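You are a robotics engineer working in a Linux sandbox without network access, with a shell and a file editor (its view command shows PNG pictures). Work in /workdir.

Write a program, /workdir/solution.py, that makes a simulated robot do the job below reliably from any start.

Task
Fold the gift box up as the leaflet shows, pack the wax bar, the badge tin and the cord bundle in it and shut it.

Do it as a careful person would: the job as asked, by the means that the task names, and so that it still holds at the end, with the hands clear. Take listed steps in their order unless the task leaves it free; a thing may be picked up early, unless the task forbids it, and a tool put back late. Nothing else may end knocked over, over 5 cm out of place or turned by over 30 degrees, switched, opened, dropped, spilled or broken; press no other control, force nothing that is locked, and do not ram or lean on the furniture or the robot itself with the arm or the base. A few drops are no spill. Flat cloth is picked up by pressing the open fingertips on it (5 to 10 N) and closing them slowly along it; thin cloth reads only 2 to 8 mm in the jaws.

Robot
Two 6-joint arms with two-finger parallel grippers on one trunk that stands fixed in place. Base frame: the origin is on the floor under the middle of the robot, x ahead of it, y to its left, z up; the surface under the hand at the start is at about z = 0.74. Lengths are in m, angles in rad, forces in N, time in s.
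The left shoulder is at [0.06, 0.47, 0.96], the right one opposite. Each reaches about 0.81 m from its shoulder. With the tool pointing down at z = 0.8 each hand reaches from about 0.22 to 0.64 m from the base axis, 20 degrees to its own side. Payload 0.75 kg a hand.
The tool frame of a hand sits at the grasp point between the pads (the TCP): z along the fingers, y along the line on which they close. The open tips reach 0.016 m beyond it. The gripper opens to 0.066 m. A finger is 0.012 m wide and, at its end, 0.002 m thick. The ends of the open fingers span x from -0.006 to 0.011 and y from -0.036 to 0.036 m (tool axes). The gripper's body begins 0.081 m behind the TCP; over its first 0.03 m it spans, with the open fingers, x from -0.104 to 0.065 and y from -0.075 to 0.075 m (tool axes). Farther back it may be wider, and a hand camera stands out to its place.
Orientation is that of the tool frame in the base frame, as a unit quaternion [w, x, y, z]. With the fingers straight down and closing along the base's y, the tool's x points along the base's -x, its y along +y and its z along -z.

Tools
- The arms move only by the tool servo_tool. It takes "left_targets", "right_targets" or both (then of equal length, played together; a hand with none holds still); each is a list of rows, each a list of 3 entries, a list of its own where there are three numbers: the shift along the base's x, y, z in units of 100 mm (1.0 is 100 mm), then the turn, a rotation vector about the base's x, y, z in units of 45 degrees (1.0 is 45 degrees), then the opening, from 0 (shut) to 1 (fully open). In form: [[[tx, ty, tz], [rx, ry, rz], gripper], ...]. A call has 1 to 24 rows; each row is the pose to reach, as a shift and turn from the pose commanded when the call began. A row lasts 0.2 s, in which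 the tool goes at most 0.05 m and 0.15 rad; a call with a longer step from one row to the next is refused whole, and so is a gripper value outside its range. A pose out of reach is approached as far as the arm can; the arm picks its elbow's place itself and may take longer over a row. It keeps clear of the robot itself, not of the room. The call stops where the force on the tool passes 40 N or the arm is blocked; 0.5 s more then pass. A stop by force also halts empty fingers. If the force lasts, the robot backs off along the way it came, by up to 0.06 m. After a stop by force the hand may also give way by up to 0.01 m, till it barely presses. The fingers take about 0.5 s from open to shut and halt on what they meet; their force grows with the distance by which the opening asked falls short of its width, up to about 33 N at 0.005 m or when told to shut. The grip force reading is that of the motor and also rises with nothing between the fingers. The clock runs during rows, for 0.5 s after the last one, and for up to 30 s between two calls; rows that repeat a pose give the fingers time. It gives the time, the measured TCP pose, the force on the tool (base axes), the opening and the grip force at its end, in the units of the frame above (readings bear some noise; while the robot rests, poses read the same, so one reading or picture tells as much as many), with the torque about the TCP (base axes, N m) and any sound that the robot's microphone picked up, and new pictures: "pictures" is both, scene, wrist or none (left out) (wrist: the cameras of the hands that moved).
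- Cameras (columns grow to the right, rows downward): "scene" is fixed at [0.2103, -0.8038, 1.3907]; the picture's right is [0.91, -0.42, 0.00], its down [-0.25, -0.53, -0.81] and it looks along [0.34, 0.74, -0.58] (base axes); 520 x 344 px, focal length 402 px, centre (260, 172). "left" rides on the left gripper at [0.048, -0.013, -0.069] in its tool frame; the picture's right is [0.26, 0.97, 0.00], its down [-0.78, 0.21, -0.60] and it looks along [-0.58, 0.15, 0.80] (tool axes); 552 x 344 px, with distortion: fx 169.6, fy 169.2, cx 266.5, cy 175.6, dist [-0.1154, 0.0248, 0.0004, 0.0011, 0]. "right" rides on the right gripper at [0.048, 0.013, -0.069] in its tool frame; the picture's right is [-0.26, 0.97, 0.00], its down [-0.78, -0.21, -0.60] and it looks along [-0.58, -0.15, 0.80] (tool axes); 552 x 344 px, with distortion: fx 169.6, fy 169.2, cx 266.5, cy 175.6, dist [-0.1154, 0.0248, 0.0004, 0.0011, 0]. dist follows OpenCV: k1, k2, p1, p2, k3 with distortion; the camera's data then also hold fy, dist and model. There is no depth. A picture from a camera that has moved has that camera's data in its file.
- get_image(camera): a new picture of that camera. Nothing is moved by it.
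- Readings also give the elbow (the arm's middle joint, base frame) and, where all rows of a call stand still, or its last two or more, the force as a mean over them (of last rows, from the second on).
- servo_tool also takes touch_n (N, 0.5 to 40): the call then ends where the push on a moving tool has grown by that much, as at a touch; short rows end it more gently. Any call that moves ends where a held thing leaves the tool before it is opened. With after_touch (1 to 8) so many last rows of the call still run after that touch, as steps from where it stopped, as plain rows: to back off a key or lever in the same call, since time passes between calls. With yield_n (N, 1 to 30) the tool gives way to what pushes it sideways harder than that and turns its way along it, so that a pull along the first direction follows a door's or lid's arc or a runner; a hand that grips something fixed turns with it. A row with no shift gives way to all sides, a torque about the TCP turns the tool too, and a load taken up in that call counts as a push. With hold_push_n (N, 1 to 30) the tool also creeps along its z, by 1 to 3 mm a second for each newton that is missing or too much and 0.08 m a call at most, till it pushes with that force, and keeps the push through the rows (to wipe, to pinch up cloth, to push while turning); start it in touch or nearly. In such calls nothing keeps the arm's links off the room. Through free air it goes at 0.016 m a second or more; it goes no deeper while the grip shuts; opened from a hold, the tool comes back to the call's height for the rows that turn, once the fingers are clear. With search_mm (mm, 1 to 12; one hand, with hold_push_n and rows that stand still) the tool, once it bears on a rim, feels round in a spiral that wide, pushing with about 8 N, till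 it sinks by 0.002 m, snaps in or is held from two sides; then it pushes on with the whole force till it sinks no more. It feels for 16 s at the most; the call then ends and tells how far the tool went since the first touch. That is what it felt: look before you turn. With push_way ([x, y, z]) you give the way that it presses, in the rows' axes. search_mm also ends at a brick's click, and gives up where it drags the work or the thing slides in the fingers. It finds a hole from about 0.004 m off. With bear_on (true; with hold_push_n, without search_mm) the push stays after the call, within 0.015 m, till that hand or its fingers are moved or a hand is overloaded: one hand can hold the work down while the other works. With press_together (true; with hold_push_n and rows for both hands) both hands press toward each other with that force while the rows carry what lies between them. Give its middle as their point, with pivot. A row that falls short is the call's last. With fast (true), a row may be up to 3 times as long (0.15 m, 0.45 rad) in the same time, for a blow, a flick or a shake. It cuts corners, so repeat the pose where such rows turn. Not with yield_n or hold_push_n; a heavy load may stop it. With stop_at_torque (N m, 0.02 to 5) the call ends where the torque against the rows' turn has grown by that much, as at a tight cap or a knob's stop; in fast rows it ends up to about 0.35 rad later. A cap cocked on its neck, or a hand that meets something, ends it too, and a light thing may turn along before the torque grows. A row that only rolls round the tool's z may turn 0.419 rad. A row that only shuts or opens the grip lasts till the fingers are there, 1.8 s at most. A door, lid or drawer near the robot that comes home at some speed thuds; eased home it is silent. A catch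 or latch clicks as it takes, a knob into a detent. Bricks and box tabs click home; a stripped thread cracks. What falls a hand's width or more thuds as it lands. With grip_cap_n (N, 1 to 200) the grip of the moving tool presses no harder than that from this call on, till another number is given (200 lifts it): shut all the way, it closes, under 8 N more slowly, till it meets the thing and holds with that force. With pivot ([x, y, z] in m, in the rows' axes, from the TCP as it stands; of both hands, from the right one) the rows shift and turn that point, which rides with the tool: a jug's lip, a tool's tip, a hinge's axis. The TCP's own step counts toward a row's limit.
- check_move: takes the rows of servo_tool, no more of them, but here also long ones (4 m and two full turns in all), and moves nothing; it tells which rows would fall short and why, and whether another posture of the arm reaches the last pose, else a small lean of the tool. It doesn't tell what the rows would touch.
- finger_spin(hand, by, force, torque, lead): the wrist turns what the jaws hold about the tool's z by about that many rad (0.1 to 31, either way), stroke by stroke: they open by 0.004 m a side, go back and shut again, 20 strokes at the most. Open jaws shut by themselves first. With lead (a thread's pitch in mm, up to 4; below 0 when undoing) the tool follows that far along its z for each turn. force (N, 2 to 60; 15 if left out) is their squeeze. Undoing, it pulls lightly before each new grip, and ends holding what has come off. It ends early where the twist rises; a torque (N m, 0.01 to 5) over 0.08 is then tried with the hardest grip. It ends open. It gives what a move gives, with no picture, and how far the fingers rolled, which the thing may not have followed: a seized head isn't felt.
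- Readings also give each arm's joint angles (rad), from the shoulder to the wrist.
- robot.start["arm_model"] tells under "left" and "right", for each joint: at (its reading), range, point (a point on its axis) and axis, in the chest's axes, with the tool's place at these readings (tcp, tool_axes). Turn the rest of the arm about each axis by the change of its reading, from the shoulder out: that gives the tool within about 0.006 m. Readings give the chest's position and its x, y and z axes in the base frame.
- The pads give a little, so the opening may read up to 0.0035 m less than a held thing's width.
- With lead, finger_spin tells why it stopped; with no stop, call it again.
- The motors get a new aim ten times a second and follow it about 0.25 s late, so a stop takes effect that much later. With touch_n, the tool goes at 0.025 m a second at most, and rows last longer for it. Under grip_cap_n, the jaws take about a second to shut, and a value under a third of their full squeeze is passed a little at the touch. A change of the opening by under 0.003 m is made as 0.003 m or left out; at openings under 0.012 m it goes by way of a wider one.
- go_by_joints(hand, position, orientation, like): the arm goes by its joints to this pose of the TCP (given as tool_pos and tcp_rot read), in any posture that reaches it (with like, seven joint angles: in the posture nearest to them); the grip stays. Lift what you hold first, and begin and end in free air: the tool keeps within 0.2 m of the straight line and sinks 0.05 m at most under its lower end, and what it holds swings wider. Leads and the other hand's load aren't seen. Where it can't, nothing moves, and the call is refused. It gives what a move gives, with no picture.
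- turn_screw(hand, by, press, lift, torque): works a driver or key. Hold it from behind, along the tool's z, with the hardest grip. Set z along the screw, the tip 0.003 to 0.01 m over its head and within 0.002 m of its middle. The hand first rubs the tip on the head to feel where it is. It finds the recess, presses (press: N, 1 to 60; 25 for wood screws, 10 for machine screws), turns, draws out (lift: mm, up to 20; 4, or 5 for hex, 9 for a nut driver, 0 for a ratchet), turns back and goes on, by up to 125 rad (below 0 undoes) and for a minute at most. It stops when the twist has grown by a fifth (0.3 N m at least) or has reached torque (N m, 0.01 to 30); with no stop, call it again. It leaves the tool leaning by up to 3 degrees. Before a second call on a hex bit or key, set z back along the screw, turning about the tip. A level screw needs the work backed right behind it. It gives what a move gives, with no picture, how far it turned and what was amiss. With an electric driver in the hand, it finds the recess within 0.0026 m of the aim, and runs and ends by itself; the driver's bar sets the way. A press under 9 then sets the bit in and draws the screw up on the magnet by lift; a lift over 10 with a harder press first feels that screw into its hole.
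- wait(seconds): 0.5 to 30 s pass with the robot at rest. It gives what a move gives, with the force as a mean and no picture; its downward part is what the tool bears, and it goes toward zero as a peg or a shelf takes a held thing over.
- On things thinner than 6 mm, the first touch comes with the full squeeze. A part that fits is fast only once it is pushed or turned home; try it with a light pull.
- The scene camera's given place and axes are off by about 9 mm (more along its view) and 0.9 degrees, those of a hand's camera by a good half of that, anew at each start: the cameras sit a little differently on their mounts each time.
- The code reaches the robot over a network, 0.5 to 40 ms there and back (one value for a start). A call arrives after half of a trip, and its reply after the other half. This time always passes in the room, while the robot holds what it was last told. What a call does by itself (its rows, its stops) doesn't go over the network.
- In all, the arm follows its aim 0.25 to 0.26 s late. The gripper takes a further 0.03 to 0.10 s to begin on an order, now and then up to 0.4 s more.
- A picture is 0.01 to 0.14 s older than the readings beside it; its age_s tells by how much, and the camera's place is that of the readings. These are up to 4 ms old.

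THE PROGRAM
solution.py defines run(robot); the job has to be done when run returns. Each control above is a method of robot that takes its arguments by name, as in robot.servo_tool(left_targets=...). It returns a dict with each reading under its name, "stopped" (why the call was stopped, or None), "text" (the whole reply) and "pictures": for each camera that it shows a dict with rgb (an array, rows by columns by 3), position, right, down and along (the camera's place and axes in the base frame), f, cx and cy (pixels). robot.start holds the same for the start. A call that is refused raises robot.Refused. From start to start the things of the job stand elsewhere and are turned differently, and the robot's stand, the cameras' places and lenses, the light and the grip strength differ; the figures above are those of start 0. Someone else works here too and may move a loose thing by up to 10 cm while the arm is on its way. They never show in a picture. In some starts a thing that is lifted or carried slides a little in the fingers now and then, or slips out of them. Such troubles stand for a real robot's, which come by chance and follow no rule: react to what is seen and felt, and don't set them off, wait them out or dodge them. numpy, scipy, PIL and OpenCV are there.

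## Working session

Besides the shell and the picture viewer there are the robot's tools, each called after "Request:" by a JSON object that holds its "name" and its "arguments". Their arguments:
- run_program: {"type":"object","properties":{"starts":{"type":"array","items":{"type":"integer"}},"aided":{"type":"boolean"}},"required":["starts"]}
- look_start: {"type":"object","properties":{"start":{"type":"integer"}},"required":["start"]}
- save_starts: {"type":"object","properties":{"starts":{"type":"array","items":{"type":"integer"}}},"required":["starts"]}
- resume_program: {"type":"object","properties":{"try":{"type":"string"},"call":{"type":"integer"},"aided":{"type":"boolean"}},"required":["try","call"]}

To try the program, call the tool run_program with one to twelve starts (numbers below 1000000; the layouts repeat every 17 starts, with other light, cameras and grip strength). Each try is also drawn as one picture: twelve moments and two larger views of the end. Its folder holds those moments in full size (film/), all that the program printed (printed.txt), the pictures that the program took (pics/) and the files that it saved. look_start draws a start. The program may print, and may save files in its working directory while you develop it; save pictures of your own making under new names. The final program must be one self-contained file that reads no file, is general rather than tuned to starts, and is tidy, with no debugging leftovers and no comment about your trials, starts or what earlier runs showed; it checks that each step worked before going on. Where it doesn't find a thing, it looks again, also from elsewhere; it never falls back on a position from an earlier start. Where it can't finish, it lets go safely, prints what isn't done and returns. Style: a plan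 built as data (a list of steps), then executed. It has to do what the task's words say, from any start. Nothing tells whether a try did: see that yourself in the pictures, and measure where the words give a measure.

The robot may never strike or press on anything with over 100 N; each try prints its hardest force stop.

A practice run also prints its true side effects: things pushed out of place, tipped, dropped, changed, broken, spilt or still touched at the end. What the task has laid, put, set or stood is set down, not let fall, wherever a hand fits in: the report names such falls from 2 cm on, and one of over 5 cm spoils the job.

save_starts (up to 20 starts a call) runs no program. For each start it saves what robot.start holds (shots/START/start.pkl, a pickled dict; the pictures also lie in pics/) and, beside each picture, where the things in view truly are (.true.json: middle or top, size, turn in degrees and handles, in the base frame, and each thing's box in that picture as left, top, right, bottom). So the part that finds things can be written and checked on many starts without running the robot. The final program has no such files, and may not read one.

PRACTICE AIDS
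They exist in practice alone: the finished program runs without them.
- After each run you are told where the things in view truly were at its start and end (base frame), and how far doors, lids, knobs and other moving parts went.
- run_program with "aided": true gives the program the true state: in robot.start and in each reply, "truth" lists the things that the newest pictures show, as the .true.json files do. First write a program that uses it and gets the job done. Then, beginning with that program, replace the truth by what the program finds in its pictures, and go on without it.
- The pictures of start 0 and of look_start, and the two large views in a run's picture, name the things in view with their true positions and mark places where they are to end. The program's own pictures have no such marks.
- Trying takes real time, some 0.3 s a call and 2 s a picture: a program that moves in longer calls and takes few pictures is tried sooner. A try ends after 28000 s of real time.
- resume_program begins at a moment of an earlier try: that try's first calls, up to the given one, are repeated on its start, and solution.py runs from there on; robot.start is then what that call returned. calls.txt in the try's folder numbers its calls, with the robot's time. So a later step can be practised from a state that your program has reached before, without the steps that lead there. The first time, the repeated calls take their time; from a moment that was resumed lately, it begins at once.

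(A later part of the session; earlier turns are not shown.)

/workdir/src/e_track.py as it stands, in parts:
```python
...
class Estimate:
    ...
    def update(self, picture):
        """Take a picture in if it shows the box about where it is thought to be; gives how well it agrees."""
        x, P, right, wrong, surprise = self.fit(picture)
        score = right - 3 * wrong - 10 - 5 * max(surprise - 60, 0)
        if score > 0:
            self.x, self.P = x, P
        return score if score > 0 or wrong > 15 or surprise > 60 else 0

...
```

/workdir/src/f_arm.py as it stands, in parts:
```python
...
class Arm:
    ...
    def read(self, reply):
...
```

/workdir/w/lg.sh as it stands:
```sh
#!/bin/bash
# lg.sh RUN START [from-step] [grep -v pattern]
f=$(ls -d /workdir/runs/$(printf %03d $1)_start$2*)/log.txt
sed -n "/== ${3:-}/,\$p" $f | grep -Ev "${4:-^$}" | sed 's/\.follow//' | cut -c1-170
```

```bash
cd /workdir && for s in 1 2 3 4; do echo "--- $s"; w/lg.sh 51 $s latch ' look | wait ' | sed -n '7,24p' | cut -c1-150 | sed 's/roll_over l//'; done; grep -h 'click' runs/051_start4/log.txt | cut -c1-200
```

```text
--- 1
#549 1064s  [-2 -77 46] L30 e[-1.6 -7.0 -6.4] F[5 -7 5] w65.9/0 | 348,-5,179 inner=70.7 rim=14.8
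#550 1066s  [-1 -71 41] L25 e[-1.4 -5.2 -4.2] F[4 -6 5] w59.0/0 | 348,-5,179 inner=86.5 rim=12.8
#551 1069s  [-0 -64 35] L21 e[-0.3 -2.4 -4.3] F[3 -4 4] w45.7/0 | 348,-5,179 inner=102.6 rim=11.2
#552 1070s  [1 -64 28] L16 e[1.3 -0.8 -4.5] F[3 -6 4] w42.8/1 | 348,-5,179 fe+=89.6 inner=114.5 s+=85.7 front=89.5 fe-=89.6
#553 1072s  [1 -67 22] L11 e[1.2 -2.2 -3.6] F[4 -6 5] w34.2/1 | 348,-5,179 fe+=90.0 inner=128.0 rim=10.7 front=90.4 fe-=90.0
#554 1075s  [1 -70 20] L7 e[0.9 -1.4 -0.8] F[5 -8 10] w27.0/7 | 348,-5,179 inner=126.4 s+=86.4 rim=23.0 s-=86.4
#555 1076s  [1 -74 18] L2 e[0.8 -1.2 1.2] F[5 -8 11] w18.7/13 | 348,-5,179 inner=124.8 rim=37.8 s-=86.9
#556 1078s  [1 -78 15] L0 e[0.7 -0.6 0.6] F[-4 5 9] w9.7/16 | 348,-5,179 inner=123.5 rim=53.3
#557 1079s  [1 -79 15] L0 e[0.7 -1.7 0.3] F[-3 3 5] w7.9/29 | 348,-5,179 inner=121.2 rim=58.1 s-=87.6
#558 1081s  [1 -79 15] L0 e[0.7 -1.6 -0.0] F[-3 4 19] w7.9/28 | 348,-5,179 inner=120.4 rim=59.0
#559 1082s  [1 -79 15] L0 e[0.6 -1.6 -0.0] F[-4 4 18] w7.9/28 | 348,-5,179 inner=120.0 rim=59.5
#561 1084s  [1 -79 14] L0 e[0.7 -1.6 -0.1] F[-2 3 18] w8.3/19 | 348,-5,179 inner=119.4 rim=60.1
#563 1087s  [1 -79 14] L0 e[0.7 -1.6 -0.2] F[-4 4 19] w8.3/16 | 348,-5,179 inner=118.8 rim=60.7
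#565 1090s  [1 -79 14] L0 e[0.8 -1.4 -0.4] F[-3 3 18] w8.6/13 | 348,-5,179 s-=88.0
#567 1092s  [2 -79 11] L0 e[2.0 -1.5 -3.6] F[-2 5 12] w9.0/9 | 348,-5,179 rim=61.2
#569 1095s  [2 -79 10] L0 e[2.3 -1.7 -4.7] F[-2 4 11] w8.6/8 | 348,-5,179 
#571 1098s  [3 -80 10] L1 e[3.0 -2.2 -4.6] F[-2 4 -3] w16.6/1 | 348,-5,179 inner=118.8 rim=56.6
#572 1102s  [1 -67 46] L25 e[1.4 -0.4 -1.5] F[-5 5 -3] w59.0/0 | 348,-5,179 tilt3 z4 fe+=87.2 inner=73.0 rim=34.7 front=64.4 back=1.7 fe-=8
--- 2
#389 822s  [-2 -76 47] L30 e[-1.8 -5.4 -5.2] F[2 -5 4] w65.8/0 | 339,-9,-179 inner=43.3 fe+=91.2 rim=37.2
#390 824s  [-2 -71 41] L25 e[-2.1 -4.6 -4.8] F[3 -6 4] w59.1/0 | 339,-9,-179 inner=44.4 fe+=92.1 rim=51.6
#391 826s  [-1 -63 37] L21 e[-1.2 -1.5 -2.8] F[3 -5 4] w47.7/0 | 339,-9,-179 inner=44.9 fe+=92.7 rim=62.2
#392 828s  [-1 -64 29] L16 e[-1.2 -1.3 -3.6] F[1 -5 6] w40.0/4 | 339,-9,-179 s+=88.0 inner=47.5 rim=76.7 s-=88.7
#393 830s  [-2 -67 22] L11 e[-1.5 -1.9 -4.2] F[3 -6 6] w34.0/2 | 339,-9,-179 s+=89.3 inner=48.4 rim=90.2 s-=89.3
#394 833s  [-1 -71 18] L6 e[0.0 0.0 0.0] F[-0 1 2] w25.1/4 | 339,-9,-179 inner=56.6 fe+=91.0 rim=97.4 s-=90.0 stopped in row 7 (left hand):
#395 835s  [-4 -70 22] L3 e[-4.0 2.8 5.3] F[3 -7 2] w20.2/20 | 342,-12,-179 tilt1 z2 inner=64.4 fe+=89.6 front=88.8 back=1.2 rim=95.6 fe-=8
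#396 836s  [-4 -71 22] L2 e[-3.6 6.8 7.8] F[-4 7 1] w19.7/32 | 341,-11,-179 tilt1 z2 inner=65.7 rim=94.7
#397 838s  [-3 -72 22] L1 e[-3.0 5.6 7.0] F[-3 6 2] w19.7/32 | 341,-10,-179 tilt1 z2 inner=66.8 rim=93.9
#398 839s  [-1 -75 19] L1 e[-1.2 3.0 4.6] F[-4 6 13] w18.8/28 | 339,-8,-179 inner=73.0 back=0.0 rim=89.6
#399 840s  [-1 -75 19] L1 e[-1.2 2.8 4.6] F[-4 6 12] w18.8/20 | 339,-8,-179 inner=73.6
#401 843s  [-1 -75 19] L1 e[-1.2 2.8 4.6] F[-3 5 12] w18.6/20 | 339,-8,-179 inner=74.7
#403 845s  [-1 -75 19] L1 e[-1.1 2.7 4.6] F[-2 2 10] w18.6/14 | 339,-8,-179 
#405 848s  [-1 -75 19] L1 e[-0.9 2.5 4.6] F[-0 1 9] w18.5/14 | 339,-8,-179 
#407 851s  [-1 -76 19] L1 e[-0.8 1.9 4.6] F[-4 5 12] w18.8/7 | 339,-8,-179 
#409 853s  [-1 -76 19] L1 e[-0.8 1.8 4.6] F[-4 5 11] w18.6/7 | 339,-8,-179 inner=77.5
#411 856s  [-0 -77 20] L1 e[-0.4 0.9 5.5] F[-0 2 -2] w16.7/3 | 339,-8,-179 inner=89.0 rim=79.0
#412 860s  [-4 -61 59] L27 e[-4.0 4.9 11.1] F[-4 5 -4] w59.6/0 | 341,-21,-179 tilt4 z6 inner=48.3 fe+=87.9 front=59.9 back=1.8 rim=54.7 fe-
--- 3
#457 906s  [-0 -79 46] L29 e[-0.2 -8.2 -6.1] F[3 -5 5] w66.0/0 | 348,-10,-180 fe+=91.1 rim=28.6 inner=54.2 fe-=91.6
#458 908s  [-0 -72 40] L25 e[-0.2 -6.0 -5.4] F[3 -7 5] w59.4/0 | 348,-10,-180 fe+=92.0 rim=42.2 inner=56.5 fe-=92.8
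#459 910s  [0 -65 35] L21 e[0.1 -2.9 -4.7] F[3 -4 5] w48.0/0 | 348,-10,-180 fe+=92.9 rim=51.1 inner=61.2 fe-=93.8
#460 912s  [1 -64 29] L16 e[1.3 -1.4 -3.6] F[3 -4 4] w42.6/1 | 348,-10,-180 s+=85.9 rim=53.6 inner=71.3
#461 914s  [1 -67 20] L11 e[1.1 -2.2 -5.3] F[3 -5 4] w33.3/1 | 348,-10,-180 fe+=90.9 front=89.2 inner=89.8 s-=86.1 fe-=90.9
#462 917s  [3 -71 15] L6 e[0.0 0.0 0.0] F[-0 1 -0] w25.8/1 | 348,-10,-180 s+=86.9 fe+=89.5 rim=51.0 inner=105.5 s-=86.8 fe-=89.5 stopped in
#463 919s  [-2 -73 18] L3 e[0.0 0.0 0.0] F[-3 3 -1] w14.7/3 | 352,-13,179 tilt1 z2 back=1.0 front=90.0 rim=52.8 inner=117.8 s-=87.5 stopped
#464 921s  [0 -76 20] L0 e[0.1 2.1 5.1] F[-0 1 -1] w8.4/18 | 350,-13,180 tilt1 z4 fe+=90.0 back=-1.0 front=90.5 rim=57.9 inner=121.4 lid=2.
#465 922s  [0 -76 20] L0 e[0.1 2.0 5.0] F[-0 1 -1] w8.4/18 | 350,-13,180 tilt1 z4 rim=58.9 inner=120.5
#466 924s  [3 -80 14] L0 e[2.8 -2.2 -0.1] F[-2 4 10] w8.4/17 | 348,-9,-180 back=0.0 rim=59.7 inner=119.8 lid=-0.0
#467 925s  [3 -80 14] L0 e[2.8 -2.2 -0.1] F[-2 3 9] w8.1/23 | 348,-9,-180 
#469 927s  [3 -80 14] L0 e[2.8 -2.2 -0.1] F[-1 2 9] w8.1/23 | 348,-9,-180 
#471 930s  [3 -80 14] L0 e[2.8 -2.2 -0.1] F[-1 2 8] w8.1/23 | 348,-9,-180 
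#473 932s  [3 -80 14] L0 e[2.8 -2.2 -0.1] F[-2 2 8] w8.1/23 | 348,-9,-180 
#475 935s  [3 -80 14] L0 e[2.8 -2.2 -0.1] F[-0 2 8] w8.1/23 | 348,-9,-180 
#477 938s  [3 -80 14] L0 e[2.8 -2.3 -0.1] F[-1 2 8] w8.1/22 | 348,-9,-180 rim=60.2 inner=119.3
#479 942s  [0 -78 18] L0 e[0.5 -0.3 3.6] F[0 -2 -4] w14.4/3 | 350,-8,180 tilt1 z2 s+=87.9 fe+=89.6 front=90.0 rim=53.0 inner=118.0 fe-=89.6
#480 944s  [-6 -62 59] L27 e[-6.3 4.5 11.0] F[-4 5 -4] w59.7/0 | 355,-19,179 tilt4 z8 fe+=87.0 back=2.2 front=62.7 rim=34.1 inner=70.1 s-=8
--- 4
#400 848s  [-0 -77 47] L30 e[-0.2 -6.9 -5.4] F[3 -6 4] w66.0/0 | 335,-3,180 fe+=90.4 rim=29.0 inner=51.0
#401 850s  [-0 -73 40] L25 e[-0.3 -6.2 -5.2] F[4 -6 5] w59.6/0 | 335,-3,180 fe+=91.3 rim=43.5 inner=53.8
#402 852s  [0 -65 35] L21 e[0.0 -3.5 -4.3] F[4 -4 5] w48.4/0 | 335,-3,180 fe+=92.0 rim=55.3 inner=55.8
#403 854s  [2 -64 28] L16 e[2.1 -1.1 -4.1] F[2 -3 4] w42.9/1 | 335,-3,180 s+=87.3 rim=66.9 inner=57.7
#404 856s  [3 -67 20] L11 e[2.7 -1.9 -5.4] F[2 -4 3] w33.9/1 | 335,-3,180 s+=88.2 fe+=89.4 front=87.2 rim=75.0 inner=67.6
#405 858s  [3 -70 15] L6 e[3.3 -2.0 -5.8] F[3 -5 3] w25.3/1 | 335,-3,180 front=88.2 rim=79.8 inner=77.2
#406 861s  [3 -73 14] L2 e[3.0 -0.7 -3.1] F[5 -6 6] w18.0/11 | 335,-3,180 front=88.8 rim=81.4 inner=85.2
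#407 862s  [3 -78 13] L1 e[2.8 -0.2 -1.9] F[-1 2 7] w8.6/14 | 335,-3,180 front=90.0 rim=71.0 inner=109.1
#408 868s  [3 -78 13] L0 e[2.8 -0.2 -1.9] F[-1 3 6] w8.6/14 | 335,-3,180 
#409 869s  [3 -78 12] L0 e[2.9 -0.0 -2.1] F[-2 6 14] w8.6/14 | 335,-3,180 rim=71.8 inner=108.3
#410 870s  [3 -78 12] L0 e[2.9 -0.1 -2.1] F[-3 5 15] w8.4/22 | 335,-3,180 
#412 873s  [3 -78 12] L0 e[2.9 -0.1 -2.1] F[-4 5 15] w8.4/22 | 335,-3,180 
#414 876s  [3 -78 12] L0 e[2.9 -0.0 -2.1] F[-2 5 15] w8.4/22 | 335,-3,180 
#416 878s  [3 -78 12] L0 e[3.0 -0.0 -2.1] F[-2 5 16] w8.4/22 | 335,-3,180 
#418 881s  [3 -78 12] L0 e[3.0 -0.1 -2.1] F[-2 6 15] w8.4/22 | 335,-3,180 
#420 884s  [3 -78 12] L0 e[3.0 -0.0 -2.2] F[-3 5 15] w8.4/22 | 335,-3,180 
#422 887s  [3 -79 13] L0 e[2.9 -1.0 -1.8] F[0 1 0] w16.5/0 | 335,-3,180 inner=106.9
#423 890s  [1 -66 47] L25 e[0.6 0.5 -0.8] F[-3 5 -3] w59.2/0 | 335,-3,180 
#455 950s wait l [3 -76 7] L1 e[2.7 -6.0 -8.3] F[-1 1 17] w8.6/16 | 335,-4,180 rim=79.5 inner=100.9 heard: click, click
```

```bash
cd /workdir && grep -l 'click' runs/03*/log.txt runs/04*/log.txt 2>/dev/null; f=$(grep -l 'click' runs/03*/log.txt | tail -1); echo $f; grep -B24 -A3 'click' $f | grep -v ' look ' | cut -c1-170 | sed 's/\.follow//' | tail -40
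```

```text
runs/034_start3/log.txt
runs/034_start3/log.txt
#377 784s roll_over l [0 -78 45] L29 e[0.1 -7.5 -7.5] F[4 -7 4] w65.7/0 | 349,-3,-180 rim=38.2 inner=47.0 fe-=90.7
   inner r 28 off -0.8  outer r 27 off 23.8  front 90 curl 85
#378 786s roll_over l [0 -72 40] L25 e[0.1 -5.5 -5.7] F[3 -5 4] w59.4/0 | 349,-3,-180 fe+=90.8 rim=50.2 inner=48.8 fe-=91.5
   inner r 31 off -0.7  outer r 26 off 16.0  front 90 curl 99
#379 788s roll_over l [1 -66 35] L20 e[0.8 -3.9 -4.9] F[2 -4 5] w47.7/0 | 349,-3,-180 s+=87.8 rim=61.9 inner=50.4 s-=87.2 fe-=92.2
   inner r 34 off -0.9  outer r 25 off 5.3  front 90 curl 112
#380 790s roll_over l [3 -63 27] L16 e[3.0 -0.5 -4.8] F[2 -3 3] w42.0/0 | 349,-3,-180 s+=88.2 fe+=90.2 front=89.5 rim=73.8 inner=51.1 s-=87.8 fe-=91.4
   inner r 39 off -0.7  outer r 20 off 0.2  front 90 curl 125
#381 792s roll_over l [3 -67 20] L11 e[2.8 -2.6 -6.1] F[4 -6 5] w33.3/2 | 349,-3,-180 s+=88.8 fe+=89.4 front=87.8 rim=85.3 inner=58.0 s-=88.8 fe-=89.4
   inner r 40 off -0.6  outer r 15 off 0.2  front 88 curl 143
#382 794s roll_over l [3 -71 15] L7 e[2.6 -2.5 -5.5] F[5 -6 4] w25.2/2 | 349,-3,-180 s+=89.3 front=88.7 rim=92.2 inner=64.8 s-=89.3
   inner r 40 off -0.3  outer r 12 off 0.1  front 89 curl 157
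#383 796s roll_over l [2 -72 14] L3 e[2.5 0.6 -2.4] F[3 -5 6] w21.3/23 | 349,-3,-180 inner=68.8
   inner r 40 off -0.8  outer r 12 off -0.4  front 89 curl 161
#384 797s roll_over l [3 -73 15] L1 e[2.6 4.4 -0.0] F[-2 4 5] w19.5/25 | 349,-3,-180 rim=86.4 inner=77.7
   inner r 40 off -1.0  outer r 13 off -0.3  front 89 curl 164
#385 798s latch l [3 -73 15] L1 e[2.6 4.3 -0.0] F[-2 3 5] w19.2/24 | 349,-3,-180 rim=85.3 inner=79.3
#386 800s wait l [3 -74 15] L1 e[2.6 4.0 -0.0] F[-3 4 6] w18.6/23 | 349,-3,-180 rim=83.8 inner=81.6
#387 802s latch l [2 -78 13] L0 e[2.3 -0.8 -1.5] F[-2 2 16] w8.4/30 | 349,-3,-180 front=89.8 rim=73.9 inner=106.4
#388 804s wait l [2 -78 13] L0 e[2.3 -0.8 -1.6] F[-1 -0 15] w8.1/30 | 349,-3,-180 
#389 805s latch l [2 -78 13] L0 e[2.3 -0.8 -1.6] F[-0 1 16] w8.4/19 | 349,-3,-180 rim=74.8 inner=105.5
#390 807s wait l [2 -79 13] L0 e[2.3 -0.9 -1.8] F[-1 1 15] w8.4/19 | 349,-3,-180 rim=75.9 inner=104.4
#391 808s latch l [2 -79 13] L0 e[2.3 -0.9 -1.9] F[-1 2 16] w8.7/15 | 349,-3,-180 rim=77.0 inner=103.3
#392 810s wait l [3 -79 13] L0 e[2.6 -1.0 -1.9] F[-1 1 15] w8.7/16 | 349,-3,-180 rim=78.6 inner=101.8
#393 811s latch l [2 -79 12] L0 e[2.5 -0.9 -2.1] F[-1 2 16] w8.7/13 | 349,-3,-180 rim=80.2 inner=100.2 heard: click, click
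#394 812s wait l [2 -79 12] L0 e[2.5 -0.9 -2.1] F[-0 1 16] w8.7/12 | 349,-3,-180 
#395 813s latch l [3 -79 10] L0 e[2.8 -1.1 -4.7] F[-2 4 11] w9.0/8 | 349,-3,-180 
#396 815s wait l [3 -79 9] L0 e[2.9 -1.1 -5.1] F[-2 3 11] w9.0/8 | 349,-3,-180 
```

```bash
cd /workdir && w/lg.sh 51 1 startfront ' look | turn_ear| wait r' | sed '/== latch/,+8!{/== latch/,$d}' | head -60 | cut -c1-150; python3 - <<'E'
import re
for s in range(5):
    t=open(f'/workdir/runs/051_start{s}/log.txt').read()
    t=t[t.index('== startfront'):]
    cur={'rim':0,'inner':0,'front':0}; out=[]
    for l in t.split('\n'):
        if ' look ' in l: continue
        if l.startswith('== '): out.append(l.split()[1])
        m=dict(re.findall(r'(rim|inner|front)=(-?[\d.]+)',l))
        if m: cur.update({k:float(v) for k,v in m.items()}); out.append('%d/%d/%d'%(cur['front'],cur['rim'],cur['inner']))
        if len(out)>32: break
    print(s,' '.join(out))
E
```

```text
== startfront at call 466
#467 856s park.travel r [-40 81 146] L0 e[-0.2 -0.3 -1.9] F[0 0 -3] w25.9/0 | 347,2,179 
#468 859s park.travel r [8 382 170] L0 e[-0.9 -0.2 2.0] F[-4 -2 -1] w65.9/0 | 347,2,179 
#469 863s look_at_flap.travel l [-1 -145 79] L0 e[-1.4 -0.3 -1.0] F[5 -5 0] w65.9/0 | 347,2,179 
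#471 865s pry l [1 -158 12] L4 e[1.0 -0.8 1.6] F[-1 1 2] w65.9/0 | 347,2,179 
#473 868s pry.approach l [1 -159 4] L3 e[0.7 -0.9 -1.3] F[3 -1 1] w65.9/0 | 347,2,179 
#474 870s pry.approach l [-2 -156 7] L4 e[-2.2 1.9 2.4] F[-1 2 2] w65.9/0 | 347,2,179 
#475 871s pry.approach l [-1 -158 6] L4 e[-0.7 -0.0 1.3] F[-0 2 2] w65.9/0 | 347,2,179 
#476 873s pry.press l [-1 -158 2] L4 e[-0.5 -0.7 0.1] F[-2 2 22] w65.5/0 | 347,2,179 
#477 874s level_by_feel l [-1 -158 2] L3 e[-0.5 -0.1 0.9] F[2 1 21] w65.2/0 | 347,2,179 
#478 874s level_by_feel l [-1 -158 2] L3 e[-0.5 -0.1 0.7] F[1 -1 22] w65.5/0 | 347,2,179 
#479 875s level_by_feel l [-1 -158 2] L3 e[-0.5 -0.2 0.4] F[0 -3 20] w65.9/0 | 347,2,179 
#480 876s pry.bear l [-0 -158 2] L3 e[-0.3 -0.2 0.5] F[3 -3 23] w65.9/0 | 347,2,179 
#481 877s pry l [-0 -157 2] L3 e[-0.1 -0.6 0.0] F[3 -5 24] w61.6/15 | 347,3,179 
#482 880s pry l [0 -156 9] L10 e[0.4 -0.2 -0.3] F[3 -6 26] w60.8/14 | 347,3,179 inner=8 rim=8
#483 884s wait l [0 -156 9] L10 e[0.3 -0.1 -0.2] F[3 -6 26] w60.8/12 | 347,3,179 
#484 886s pry l [1 -155 13] L18 e[0.7 -0.2 -0.7] F[6 -7 26] w60.1/14 | 347,3,179 inner=13 rim=12
#485 889s wait l [1 -155 13] L18 e[0.6 -0.1 -0.6] F[4 -7 26] w60.1/14 | 347,3,179 
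#486 892s pry l [1 -155 16] L27 e[0.6 -2.8 -1.7] F[7 -11 28] w55.1/12 | 347,3,179 inner=20 rim=14
#487 895s wait l [0 -155 16] L27 e[0.5 -2.7 -1.7] F[6 -11 27] w55.1/12 | 347,3,179 inner=21 rim=13
#488 898s pry l [0 -153 19] L35 e[0.5 -2.9 -2.5] F[8 -14 28] w54.4/9 | 347,3,179 inner=32 rim=12
#489 901s wait l [0 -153 19] L35 e[0.4 -2.7 -2.6] F[7 -13 28] w54.0/9 | 347,3,179 inner=34 rim=9
#490 903s pry l [1 -152 21] L42 e[0.6 -4.4 -3.5] F[10 -15 29] w51.1/9 | 347,3,179 inner=44 rim=6
#491 904s pry.bear l [1 -152 21] L42 e[0.5 -4.0 -3.4] F[9 -14 27] w51.1/9 | 347,3,179 
#492 912s wait l [-0 -151 21] L42 e[-0.0 -3.3 -3.4] F[6 -12 24] w51.1/8 | 347,2,179 inner=47 rim=4
#493 914s pry l [-1 -150 21] L42 e[-1.1 -1.9 -3.1] F[1 -5 13] w52.2/0 | 347,0,179 inner=24 rim=1
#494 916s pry l [3 -150 81] L42 e[3.1 -2.1 -3.6] F[-0 -1 -3] w65.9/0 | 348,-4,179 
#495 918s look_at_flap.travel l [2 -145 77] L0 e[1.9 -0.3 -2.6] F[-5 6 -2] w65.9/0 | 348,-4,179 
== frontears at call 496
#497 920s park.travel l [3 -153 147] L0 e[2.0 -1.9 -1.3] F[1 -0 -3] w65.9/0 | 348,-4,179 
#498 923s park.travel l [21 -381 169] L0 e[-0.7 1.2 1.1] F[-5 3 0] w65.9/0 | 348,-4,179 
#499 927s hold_down.travel r [2 211 73] L0 e[2.2 0.6 0.5] F[-2 -0 2] w65.9/0 | 348,-4,179 
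#501 929s hold_down r [0 210 8] L0 e[0.5 0.0 -1.1] F[0 -1 2] w65.9/0 | 348,-4,179 
#502 930s hold_down.press r [1 211 2] L0 e[0.8 0.8 -0.9] F[0 -2 18] w65.5/0 | 348,-4,179 
#510 959s wait l [54 -48 30] L1 e[-0.8 1.7 0.1] F[2 -5 2] w1.8/31 | 348,-4,179 
#521 994s wait l [-55 -49 29] L0 e[0.2 0.3 -0.7] F[5 -6 0] w1.8/31 | 348,-4,179 tilt1 z2 
#525 1001s tuck_ears.lift_off r [-1 209 81] L0 e[-1.2 -0.8 -1.8] F[1 0 -4] w65.9/0 | 348,-5,179 
== raise at call 525
#526 1002s hold_down.travel r [-1 209 87] L0 e[-0.8 -0.5 -1.2] F[0 0 -4] w65.9/0 | 348,-5,179 
#527 1003s hold_down.travel r [1 215 71] L0 e[0.7 -0.1 -1.9] F[-1 -1 2] w65.9/0 | 348,-5,179 
#529 1005s hold_down r [-0 216 10] L0 e[-0.5 1.1 0.8] F[-1 -1 2] w65.9/0 | 348,-5,179 
#530 1006s hold_down.press r [-0 217 2] L0 e[-0.4 1.8 -1.0] F[-1 -2 20] w65.5/0 | 348,-5,179 
#531 1008s look_at_flap.travel l [1 -144 79] L0 e[1.5 0.2 -0.9] F[-4 3 -2] w65.9/0 | 348,-5,179 
#533 1011s pull_up l [1 -182 69] L44 e[1.3 -1.5 -2.3] F[-1 1 1] w43.9/0 | 348,-5,179 
#534 1014s pull_up l [0 -155 20] L45 e[0.2 -1.2 0.0] F[4 -3 3] w43.9/0 | 348,-5,179 
#535 1016s pull_up l [2 -156 25] L45 e[1.7 1.3 2.0] F[-2 5 1] w1.8/30 | 347,-5,179 tilt1 z2 inner=34 rim=5 front=3
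#536 1019s pull_up l [2 -147 46] L25 e[1.7 -3.5 -4.9] F[2 -3 -4] w1.8/31 | 347,-5,179 tilt3 z4 inner=43 rim=9 front=9 back=3
#537 1023s pull_up l [1 -113 72] L4 e[1.2 -6.0 -6.2] F[6 -9 2] w1.8/31 | 348,-5,179 fe+=85 inner=34 rim=7 front=53 back=-0 fe-=85
#538 1026s pull_up l [1 -70 80] L27 e[1.3 -1.9 -1.8] F[8 -13 4] w1.8/31 | 348,-5,179 fe+=90 inner=25 rim=3 front=90 fe-=90 s-=87
#539 1036s wait l [1 -69 80] L27 e[1.3 -1.1 -1.9] F[5 -8 5] w1.8/31 | 348,-5,179 
#540 1039s pull_up l [1 -122 72] L16 e[0.6 -0.7 -2.2] F[-5 5 -2] w1.8/31 | 348,-5,179 fe+=85 inner=20 rim=-0 front=54 fe-=85
#541 1040s pull_up l [-2 -122 125] L17 e[-1.9 -0.3 1.3] F[0 1 -4] w40.0/0 | 348,-5,179 front=51
== latch at call 542
#543 1046s roll_over.travel l [-0 -176 87] L32 e[-0.3 -1.7 -1.8] F[-1 2 4] w65.9/0 | 348,-5,179 
#544 1048s roll_over l [0 -175 59] L32 e[0.1 -1.0 0.0] F[-1 0 1] w65.9/0 | 348,-5,179 
#546 1058s roll_over l [-2 -97 70] L32 e[-1.7 -6.5 -4.4] F[3 -5 3] w65.9/0 | 348,-5,179 fe+=89.3 inner=29.8 rim=3.9 front=87.7 fe-=89.3 s-=85.8
#547 1060s roll_over l [-2 -88 64] L31 e[-1.6 -5.6 -4.7] F[5 -6 4] w65.9/0 | 348,-5,179 fe+=90.0 inner=38.7 rim=8.4 front=90.5 fe-=90.0
#548 1062s roll_over l [-1 -81 55] L31 e[-1.4 -5.8 -5.2] F[3 -5 5] w65.9/0 | 348,-5,179 fe+=90.4 inner=50.9 rim=14.2
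#549 1064s roll_over l [-2 -77 46] L30 e[-1.6 -7.0 -6.4] F[5 -7 5] w65.9/0 | 348,-5,179 inner=70.7 rim=14.8
#550 1066s roll_over l [-1 -71 41] L25 e[-1.4 -5.2 -4.2] F[4 -6 5] w59.0/0 | 348,-5,179 inner=86.5 rim=12.8
0 startfront 0/8/8 0/12/13 0/14/18 0/14/27 0/11/30 0/8/38 0/7/36 0/5/38 0/3/40 0/0/17 frontears raise 4/6/30 9/10/39 52/8/31 90/4/22 51/1/18 latch 90/4/23 90/9/34 90/17/45 90/30/50 90/43/52 90/54/55 90/62/61 90/66/76 88/66/90 89/67/103 90/68/111 89/61/110 58/39/66 58/19/67
1 startfront 0/8/8 0/12/13 0/14/20 0/13/21 0/12/32 0/9/34 0/6/44 0/4/47 0/1/24 frontears raise 3/5/34 9/9/43 53/7/34 90/3/25 54/0/20 51/0/20 latch 87/3/29 90/8/38 90/14/50 90/14/70 90/12/86 90/11/102 89/11/114 90/10/128 90/23/126 90/37/124 90/53/123 90/58/121 90/59/120 90/59/120
2 startfront 0/8/8 0/12/13 0/13/20 0/12/30 0/9/33 0/6/42 0/0/16 frontears raise 4/7/30 11/11/38 57/8/28 90/6/21 52/1/18 latch 50/1/18 90/5/24 90/11/35 90/21/41 90/37/43 90/51/44 90/62/44 90/76/47 90/90/48 90/97/56 88/95/64 88/94/65 88/93/66 88/89/73 88/89/73 88/88/74 88/88/74
3 startfront 0/8/8 0/12/13 0/12/21 0/12/31 0/9/34 0/8/39 0/0/16 frontears raise 4/7/30 9/11/38 51/9/32 90/4/22 52/1/18 latch 51/1/18 90/3/23 90/9/34 90/15/47 90/28/54 90/42/56 90/51/61 90/53/71 89/53/89 89/51/105 90/52/117 90/57/121 90/58/120 90/59/119 90/60/119 90/53/118 62/34/70
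4 startfront 0/8/9 0/13/13 0/14/19 0/13/30 0/10/33 0/6/43 0/1/16 frontears raise 4/7/30 9/11/39 51/9/32 90/4/23 52/1/18 51/1/18 latch 90/3/23 90/9/34 90/17/45 90/29/51 90/43/53 90/55/55 90/66/57 87/75/67 88/79/77 88/81/85 90/71/109 90/71/108 90/72/108 90/72/107 90/72/106 90/73/106
```

```bash
cd /workdir && cat > w/ctx.sh <<'E'
#!/bin/bash
# ctx.sh RUN START PATTERN BEFORE [AFTER] [count]
f=$(ls -d /workdir/runs/$(printf %03d $1)_start$2 /workdir/runs/$(printf %03d $1)_start$2_* 2>/dev/null | head -1)/log.txt
awk '{k=$1" "$2" "$3; if($2=="look"){ if(!(k in seen)){order[++n]=k}; seen[k]=$0 } else {order[++n]="L" NR; seen["L" NR]=$0}} END{for(i=1;i<=n;i++) print seen[order[i]]}' $f | grep -m${6:-1} -B$4 -A${5:-0} -E "$3" | sed 's/\.follow//' | cut -c1-${W:-165}
E
chmod +x w/ctx.sh; echo "--5"; w/ctx.sh 51 5 '^stand the' 12 8; echo "--1"; w/ctx.sh 51 1 '^stand the' 12 0 2; echo "--2"; w/ctx.sh 51 2 '^turn the' 8 1;  echo "--4"; W=260 w/ctx.sh 51 4 '^shut the' 6 3 2
```

```text
--5
#216 387s wait r [-83 -0 17] L33 e[5.6 -0.0 -4.2] F[-8 2 31] w49.6/6 | 317,-485,162 
#217 389s pry r [-83 -0 18] L34 e[4.9 -0.1 -3.4] F[-1 1 18] w50.7/0 | 317,-485,162 s-=29
#218 391s pry r [-89 -2 81] L35 e[-1.2 -2.2 -0.3] F[1 0 -2] w65.9/0 | 316,-484,162 
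#219 394s look_at_flap.travel r [-86 -1 80] L0 e[-1.6 -0.6 0.5] F[5 0 0] w65.9/0 | 316,-484,162 
#220 look r 76/0/1 moved[-7.8  2.9 -0.5] err[0.3 2.3 0.3] 
#221 397s bend r [-119 0 72] L45 e[-1.0 0.2 1.5] F[7 1 1] w44.0/0 | 316,-484,162 
#222 400s bend r [-89 -1 18] L45 e[0.8 -1.1 -2.5] F[-7 -0 -4] w44.0/0 | 316,-484,162 
#223 402s bend r [-94 -2 21] L45 e[0.4 -1.7 1.0] F[7 1 2] w1.9/33 | 314,-484,162 s-=43
#224 407s bend r [-76 -1 30] L0 e[0.5 -0.6 -1.0] F[-4 0 -1] w1.9/33 | 315,-484,162 s-=88
#225 410s bend r [-60 1 25] L29 e[2.3 0.6 -1.2] F[0 2 10] w1.9/33 | 315,-484,160 s-=119
#226 417s wait r [-59 1 25] L29 e[2.5 0.5 -1.3] F[-1 0 9] w1.9/33 | 315,-484,160 
#227 418s bend HALT r [-64 1 27] L24 e[0.0 0.0 0.0] F[1 -0 2] w1.9/33 | 316,-487,162 s-=114 right hand out of reach, approached as far as the arm can: row 2 (row 2: 
stand the sides up: the right arm halted: out of reach
#228 419s wait r [-64 1 27] L24 e[-0.2 -0.1 0.1] F[2 -0 0] w1.9/33 | 316,-487,162 
#229 420s let_go r [-65 -1 28] L24 e[-0.8 -1.7 1.5] F[-0 -2 -1] w24.1/0 | 297,-482,165 s-=75
#230 422s let_go r [-70 -3 134] L25 e[-5.5 -3.3 4.8] F[1 1 -4] w23.7/0 | 297,-482,165 s-=69
#231 424s wait l [252 -826 171] L0 e[1.0 -0.5 1.4] F[-0 1 0] w65.9/0 | 297,-482,165 
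#232 425s let_go l [252 -826 172] L0 e[-0.3 0.0 0.7] F[-1 1 -3] w65.9/0 | 297,-482,165 
#233 425s let_go l [251 -826 172] L0 e[-0.4 0.0 0.8] F[-0 0 -2] w65.9/0 | 297,-482,165 
#234 426s park.travel r [-70 -2 155] L25 e[-6.2 -3.0 5.6] F[0 -0 -4] w23.7/0 | 297,-482,165 
#236 430s park.travel r [19 -103 169] L0 e[0.7 -1.5 -0.3] F[4 3 -1] w65.9/0 | 297,-482,165 
--1
#151 285s level_by_feel r [-98 0 0] L3 e[0.5 0.0 -1.3] F[-7 -2 13] w65.5/0 | 333,-489,162 
#152 286s pry.bear r [-97 0 1] L2 e[0.5 0.1 -1.2] F[-8 -1 18] w65.5/0 | 333,-489,162 
#153 286s pry.bear r [-97 0 1] L2 e[0.7 0.2 -1.2] F[-8 -1 23] w65.2/0 | 333,-489,162 
#154 288s pry r [-95 0 0] L2 e[1.0 0.2 -1.4] F[-8 -0 22] w60.5/14 | 333,-489,162 
#155 291s pry r [-93 0 7] L10 e[2.9 0.5 -2.2] F[-13 -1 19] w59.8/15 | 332,-488,162 s-=16
#156 292s pry.bear r [-93 1 7] L10 e[2.9 0.5 -2.3] F[-14 -3 23] w59.8/15 | 332,-488,162 
#157 296s wait r [-92 0 7] L10 e[3.5 0.5 -2.3] F[-13 -2 22] w59.8/15 | 331,-488,162 
#158 298s pry r [-90 1 11] L18 e[4.2 1.3 -3.1] F[-11 -5 24] w59.0/12 | 330,-488,162 s-=24
#159 301s wait r [-89 1 11] L18 e[4.7 1.3 -2.9] F[-12 -3 22] w59.0/15 | 330,-488,162 
#160 304s pry r [-90 1 16] L26 e[2.1 1.4 -1.8] F[-6 6 22] w58.0/15 | 329,-488,162 s-=34
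#161 308s wait r [-90 1 17] L26 e[2.2 0.6 -1.2] F[-7 3 20] w58.0/15 | 329,-487,162 
#162 310s pry HALT r [-89 0 20] L33 e[0.0 0.0 0.0] F[0 -0 -0] w55.1/0 | 324,-486,162 s-=16 stopped in row 9 (right hand): the force on the tool passed its limit at 4
stand the sides up: the right arm halted: stopped in row 9 (right hand): the force on the tool passed its limit at 40 N (the readings are from after the stop); the c
--
#256 450s pry r [-89 4 -3] L4 e[4.4 3.7 -4.0] F[-8 -1 24] w64.1/14 | 298,-355,172 
#257 453s pry r [-84 7 3] L9 e[8.1 7.0 -6.5] F[-11 -3 22] w58.7/12 | 291,-355,171 s-=33
#258 457s wait r [-84 7 3] L9 e[8.8 7.2 -6.5] F[-11 -3 21] w58.3/11 | 291,-355,171 
#259 459s pry r [-84 9 7] L18 e[6.8 9.5 -6.6] F[-11 -2 16] w56.9/11 | 290,-355,171 s-=43
#260 460s pry.bear r [-82 10 7] L17 e[9.1 9.8 -6.7] F[-7 -2 19] w55.8/7 | 287,-356,171 be+=-15
#261 461s pry.bear r [-81 10 7] L17 e[10.3 9.8 -6.8] F[-9 -1 24] w55.8/8 | 286,-356,172 be+=-14
#262 465s wait r [-80 10 7] L17 e[10.8 9.9 -6.9] F[-7 -2 24] w55.8/7 | 285,-356,172 
#263 467s pry r [-83 9 12] L25 e[5.7 9.1 -6.3] F[-10 5 31] w54.4/8 | 285,-356,172 be+=-13 s-=51
#264 468s pry.bear r [-83 9 12] L25 e[6.0 9.1 -6.2] F[-14 4 22] w54.4/8 | 285,-355,172 
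#265 469s pry.bear r [-81 9 12] L25 e[7.0 9.3 -6.0] F[-11 2 24] w54.4/8 | 284,-355,171 be+=-11
#266 472s wait r [-81 9 12] L25 e[7.7 9.3 -6.1] F[-9 4 25] w54.4/8 | 284,-355,171 be+=-10
#267 474s pry HALT r [-83 7 17] L32 e[0.0 0.0 0.0] F[1 1 2] w53.3/0 | 284,-354,171 s-=28 stopped in row 9 (right hand): the force on the tool passed its limit at 48 
stand the sides up: the right arm halted: stopped in row 9 (right hand): the force on the tool passed its limit at 48 N (the readings are from after the stop); the c
--2
#260 511s carry_box.travel r [-77 -1 79] L0 e[-0.4 -1.4 -1.6] F[4 4 2] w49.8/0 | 324,-270,167 
#261 look r 111/2/2 moved[-1.4 -0.  -0.1] err[ 2.2 -1.8 -1. ] 
#262 513s carry_box r [-76 -1 26] L0 e[0.4 -0.9 0.1] F[-1 1 2] w49.8/0 | 324,-270,167 
#263 514s carry_box r [-76 -1 25] L0 e[0.9 -0.7 -0.7] F[-1 0 3] w1.8/32 | 324,-270,167 s-=90
#264 518s carry_box r [-23 -288 27] L0 e[-0.7 -2.3 1.8] F[4 11 2] w1.8/33 | 337,2,-179 
#265 520s carry_box r [-78 -2 73] L0 e[-1.8 -2.2 -7.7] F[-1 -0 -3] w49.7/0 | 337,2,-179 
#266 look s 301/4/3 moved[1.3 0.1 0.5] err[ 4.3 -1.9 -0.5] s-=94(90)
#266 look r 102/2/4 moved[ 0.4  0.7 -0. ] err[ 4.7 -1.2 -0.5] s-=94(90)
turn the back ears in: a pose is out of the right arm's reach
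#267 522s wait r [-76 -1 73] L0 e[-1.5 -2.4 -6.5] F[-1 -2 -3] w49.7/0 | 337,2,-179 
--4
#772 1586s carry_box r [77 -0 79] L0 e[0.9 -0.1 -0.1] F[0 -1 -3] w49.9/0 | 342,-32,-180 
#773 look s 279/2/0 moved[-0.9  1.6  0.7] err[2.1 3.6 0.7] 
#773 look r 96/2/0 moved[ 0.2  0.5 -0. ] err[2.3 4.1 0.7] 
#774 1591s hold_tray.travel l [12 -34 81] L25 e[-0.1 -2.5 -1.2] F[3 -7 3] w43.6/0 | 342,-32,-180 
#775 look l 45/2/2 moved[-0.2 -0.7  0.1] err[2.1 3.4 0.7] 
#776 1593s hold_tray HALT l [12 -30 45] L25 e[0.0 0.0 0.0] F[-1 1 2] w43.6/0 | 342,-32,-180  left hand out of reach, approached as far as the arm can: row 3 (row 3: the arm would meet
shut the lid: the left arm halted: out of reach
#777 1594s wait r [72 3 82] L0 e[-3.7 2.2 2.0] F[-1 -0 -2] w49.9/0 | 342,-32,-180 
#778 1595s let_go HALT r [71 3 82] L0 e[0.0 0.0 0.0] F[-1 -0 -3] w59.8/0 | 342,-32,-180  right hand out of reach, approached as far as the arm can: row 1 (row 1: the arm would mee
#779 1596s wait l [13 -31 44] L25 e[0.3 -0.4 -0.8] F[-0 -0 2] w43.6/0 | 342,-32,-180 
#780 1597s let_go l [11 -30 44] L25 e[-1.3 1.2 0.6] F[-1 1 -3] w53.5/0 | 342,-32,-180 
#781 1599s let_go l [14 -42 96] L22 e[1.9 -11.5 -32.9] F[-5 3 -20] w53.5/0 | 342,-32,-180 
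#782 1600s park.travel HALT r [67 -2 150] L1 e[0.0 0.0 0.0] F[1 3 -5] w59.8/0 | 342,-32,-180  right hand out of reach, approached as far as the arm can: row 3 (row 3: the arm would mee
#783 1601s park.travel l [7 -33 148] L25 e[-5.3 -2.4 -1.1] F[-0 -3 -5] w53.5/0 | 342,-32,-180 
#785 1602s carry_out.travel HALT r [66 -5 166] L2 e[0.0 0.0 0.0] F[1 4 -5] w59.8/0 | 342,-32,-180  right hand out of reach, approached as far as the arm can: row 1 (row 1: the arm would mee
shut the lid: the right arm halted: out of reach
#786 1603s wait r [66 -5 166] L2 e[-0.1 0.0 0.4] F[1 3 -4] w59.8/0 | 342,-32,-180 
#787 1604s let_go HALT r [65 -5 167] L2 e[0.0 0.0 0.0] F[1 4 -5] w66.0/0 | 342,-32,-180  right hand out of reach, approached as far as the arm can: row 1 (row 1: the arm would mee
#788 1605s wait l [5 -30 158] L26 e[-7.2 0.4 8.5] F[-2 -4 -2] w53.5/0 | 342,-32,-180 
```

```bash
cd /workdir && W=130 w/ctx.sh 51 1 '^stand the' 0 110 1 | grep -Ev ' wait |let_go|park|level_by|approach|pry.bear' | cut -c1-150
```

```text
stand the sides up: the right arm halted: stopped in row 9 (right hand): the force on the tool passed its limit at 40 N (the readi
#172 325s carry_out.travel r [35 -107 227] L0 e[1.3 -1.4 -1.5] F[-0 0 -4] w65.9/0 | 324,-486,162 
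#173 326s carry_out.travel r [11 -41 230] L0 e[-0.9 -2.3 0.6] F[-4 -3 2] w65.9/0 | 324,-486,162 
#174 look s 158/3/5 moved[-13.    1.1  -5.9] err[-6.4 -3.3  0.8] s+=88(89) s-=-0(16)
#174 look r 196/6/8 moved[ 0.5  2.  -0.4] err[-5.9 -1.2  0.4] fe+=-16(-16) s-=-0(16)
#175 332s look_at_flap.travel r [-6 -1 80] L0 e[0.8 -0.6 -0.1] F[-1 -2 2] w65.9/0 | 324,-486,162 
#176 look r 81/9/17 moved[ 1.9 -0.8  0.2] err[-4.7 -2.9  0.5] s+=84(89) s-=-0(16)
#177 336s drag_box.travel r [0 206 73] L0 e[0.3 1.5 -0.1] F[4 -3 1] w65.9/0 | 324,-486,162 
#178 look r 78/9/17 moved[ 1.1  3.5 -0.6] err[-3.6  0.6 -0.1] s+=83(89) s-=-0(16)
#179 338s drag_box r [2 205 10] L0 e[2.3 -0.3 1.4] F[-2 2 2] w65.9/0 | 324,-486,162 
#180 339s drag_box.press r [3 204 2] L0 e[3.4 -1.1 -1.2] F[-0 0 14] w65.9/0 | 324,-486,162 
#181 343s drag_box r [-103 101 2] L0 e[-1.3 0.4 -1.1] F[6 1 8] w65.9/0 | 413,-424,172 
#182 344s drag_box r [-4 201 76] L0 e[1.6 -0.4 -1.2] F[1 -0 -4] w65.9/0 | 414,-424,172 
#183 look s 130/10/14 moved[-34.2  -1.1  10.2] err[-3.8  2.3  0.1] s+=84(88) s-=0(16)
#183 look r 73/7/1 moved[-0.9 -1.2 -0. ] err[-4.7  1.1  0.1] s+=84(88) s-=0(16)
#184 350s carry_box.travel r [76 0 80] L0 e[-0.6 0.5 -0.3] F[-4 -2 -2] w50.0/0 | 414,-424,172 
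#185 look r 94/7/40 moved[-3.  -0.1  0.3] err[-7.7  1.   0.4] s+=87(88) s-=0(16)
#186 352s carry_box r [76 1 26] L0 e[-0.2 0.7 0.2] F[-1 1 2] w50.0/0 | 414,-424,172 
#187 353s carry_box r [77 1 24] L0 e[0.2 1.1 -1.4] F[-2 1 9] w1.8/31 | 413,-424,172 
#188 355s carry_box r [14 -86 25] L0 e[1.1 1.4 1.6] F[4 3 0] w1.8/31 | 487,-347,171 
#189 357s carry_box r [77 1 75] L0 e[0.7 0.8 -3.3] F[-0 1 -4] w49.7/0 | 487,-347,171 
#190 look s 185/11/1 moved[-1.3 -0.1 -0.4] err[-7.5  1.4  0.7] s-=0(16)
#190 look r 131/3/31 moved[-2.8 -2.2  0.1] err[-10.3  -0.8   0.8] s-=0(16)
#191 360s look_at_flap.travel r [-5 -1 81] L0 e[1.2 -1.1 1.1] F[6 2 -0] w65.5/0 | 487,-347,171 
#192 look r 92/1/3 moved[ 0.5 -0.4  0. ] err[-9.8 -1.2  0.8] s+=91(89) s-=0(16)
#193 362s carry_box.travel r [76 0 80] L0 e[-0.8 0.1 -0.7] F[-5 -2 -1] w49.7/0 | 487,-347,171 
#194 look r 112/3/6 moved[-1.6 -1.1  0. ] err[-11.4  -2.2   0.8] s-=0(16)
#195 365s carry_box r [78 -0 25] L0 e[1.6 -0.2 -0.4] F[-1 -0 2] w49.7/0 | 487,-347,171 
#196 366s carry_box r [78 -1 25] L0 e[1.7 -0.7 -0.8] F[1 -0 6] w1.8/31 | 484,-346,172 
#197 367s carry_box r [146 11 25] L0 e[-0.2 0.3 0.9] F[-4 -3 -2] w1.8/31 | 414,-351,169 s+=88
#198 370s carry_box r [75 -1 80] L0 e[-1.0 -1.1 0.4] F[1 1 -4] w49.7/0 | 415,-351,169 
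#199 look s 189/9/5 moved[ 0.8 -0.5  0.5] err[-10.   -3.6  -0.1] be+=-17(-16) s-=0(16)
#199 look r 115/2/7 moved[-2.8 -1.7  0.1] err[-12.9  -5.3   0. ] s-=0(16)
#200 376s drag_box.travel r [0 -0 73] L0 e[0.3 -0.0 0.3] F[5 2 0] w65.9/0 | 415,-351,169 
#201 look r 101/7/23 moved[-0.1 -0.  -0.4] err[-13.   -5.4  -0.3] s-=0(16)
#202 378s drag_box r [1 2 9] L0 e[1.2 1.8 -0.3] F[-1 -1 2] w65.9/0 | 415,-351,169 
#203 379s drag_box.press r [3 3 -1] L1 e[3.3 3.2 -4.3] F[-3 -2 11] w65.9/0 | 415,-351,169 
#204 380s drag_box.press r [3 3 -1] L1 e[3.4 3.3 -4.3] F[-3 -1 10] w65.9/0 | 415,-351,169 
#205 380s drag_box.press r [3 3 -1] L1 e[3.4 3.3 -4.3] F[-4 -2 14] w65.9/0 | 414,-351,169 
#206 383s drag_box r [84 27 -1] L2 e[9.1 7.7 -4.0] F[-7 -1 8] w65.9/0 | 337,-357,172 
#207 384s drag_box r [15 9 72] L2 e[-0.0 -0.5 -2.2] F[1 -0 -3] w65.9/0 | 335,-357,172 
#208 look s 166/6/4 moved[-5.5 -1.7  3.8] err[-9.4 -4.9  0.5] s-=0(16)
#208 look r 127/3/11 moved[-2.7 -0.  -0. ] err[-12.1  -4.9   0.4] s-=0(16)
#209 390s look_at_flap.travel r [-85 -1 79] L0 e[-0.2 -0.8 -1.1] F[6 1 1] w65.9/0 | 335,-357,172 
#210 look r 78/3/11 moved[0.1 0.5 0.4] err[-12.   -4.5   0.8] s-=0(16)
#211 392s pry r [-96 1 11] L4 e[1.2 0.5 0.0] F[-0 -1 3] w65.9/0 | 335,-357,172 
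#212 look r 73/8/6 moved[2.1 1.  0.1] err[-10.   -3.5   0.8] s-=0(16)
#215 398s pry.press r [-96 1 -3] L4 e[1.4 1.4 -5.5] F[-5 -0 15] w65.5/0 | 335,-357,172 
#216 398s pry.press r [-96 1 -3] L4 e[1.5 1.4 -5.5] F[-4 -0 19] w65.5/0 | 335,-357,172 
#217 399s pry.press r [-96 1 -3] L4 e[1.5 1.4 -5.5] F[-6 -3 22] w65.5/0 | 335,-357,172 
#221 403s pry r [-92 2 -3] L4 e[3.3 2.0 -4.2] F[-9 -2 24] w60.5/15 | 334,-357,172 
#222 406s pry r [-85 7 2] L9 e[9.8 6.7 -7.4] F[-10 -2 19] w54.4/3 | 325,-357,171 s-=31
#226 410s pry r [-82 6 3] L9 e[12.3 6.3 -6.9] F[-3 1 7] w57.6/1 | 320,-356,172 s-=16
#227 412s pry r [-94 -1 69] L11 e[0.7 -1.0 -0.2] F[1 0 -3] w65.9/0 | 319,-356,172 
#228 413s look_at_flap.travel r [-84 -0 80] L0 e[0.4 -0.1 0.2] F[6 2 0] w65.9/0 | 319,-356,172 
#229 look r 74/2/6 moved[-17.8   2.3   0.2] err[-11.8  -2.2   1. ] s-=8(16)
#230 416s pry r [-96 2 15] L4 e[0.9 1.6 0.0] F[-2 -0 2] w65.9/0 | 319,-356,172 
#231 look r 78/2/3 moved[ 2.   0.9 -0.1] err[-9.8 -1.3  0.9] s-=9(16)
#234 421s pry.press r [-93 2 -3] L5 e[4.3 2.4 -5.1] F[-2 0 12] w65.9/0 | 319,-356,172 
#235 422s pry.press r [-93 2 -3] L5 e[4.3 2.4 -5.3] F[-1 -0 17] w65.9/0 | 319,-356,172 
#236 423s pry.press r [-93 2 -3] L5 e[4.2 2.4 -5.4] F[1 0 22] w65.9/0 | 319,-356,172 
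#239 425s pry r [-88 4 -3] L4 e[5.3 3.6 -4.1] F[-5 -0 21] w63.0/15 | 314,-356,172 
#240 428s pry r [-82 7 3] L9 e[10.1 7.5 -7.0] F[-10 -4 18] w57.6/5 | 307,-356,171 s-=33
#243 431s pry r [-81 8 3] L9 e[11.4 7.5 -6.3] F[-5 -1 9] w61.9/5 | 304,-356,172 s-=16
#244 433s pry r [-91 -2 68] L11 e[1.3 -1.8 -1.4] F[1 0 -4] w65.5/0 | 302,-355,172 
#245 435s look_at_flap.travel r [-83 -2 79] L0 e[1.9 -2.1 -1.4] F[4 1 1] w65.5/0 | 302,-355,172 
#246 look r 74/2/5 moved[-18.1   0.3   0.2] err[-10.9  -2.    1. ] s-=10(16)
#247 437s pry r [-94 2 16] L4 e[2.6 2.1 0.3] F[0 -0 2] w65.5/0 | 302,-355,172 
#248 look r 75/2/1 moved[ 1.4  0.3 -0. ] err[-9.5 -1.7  1. ] s-=10(16)
#250 441s pry.press r [-94 2 -3] L4 e[2.7 1.8 -5.2] F[-2 -3 14] w65.2/0 | 302,-355,172 
#251 441s pry.press r [-94 2 -3] L4 e[2.9 1.8 -5.2] F[-1 -0 16] w65.9/1 | 301,-355,172 
#252 442s pry.press r [-94 2 -3] L4 e[2.9 1.8 -5.2] F[1 -0 20] w65.9/0 | 301,-355,172 
#253 443s pry.press r [-94 2 -3] L4 e[2.8 1.7 -5.3] F[-3 -2 21] w65.9/0 | 301,-355,172 
#256 450s pry r [-89 4 -3] L4 e[4.4 3.7 -4.0] F[-8 -1 24] w64.1/14 | 298,-355,172 
#257 453s pry r [-84 7 3] L9 e[8.1 7.0 -6.5] F[-11 -3 22] w58.7/12 | 291,-355,171 s-=33
#259 459s pry r [-84 9 7] L18 e[6.8 9.5 -6.6] F[-11 -2 16] w56.9/11 | 290,-355,171 s-=43
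#263 467s pry r [-83 9 12] L25 e[5.7 9.1 -6.3] F[-10 5 31] w54.4/8 | 285,-356,172 be+=-13 s-=51
#267 474s pry HALT r [-83 7 17] L32 e[0.0 0.0 0.0] F[1 1 2] w53.3/0 | 284,-354,171 s-=28 stopped in row 9 (right hand): the force 
stand the sides up: the right arm halted: stopped in row 9 (right hand): the force on the tool passed its limit at 48 N (the readi
```

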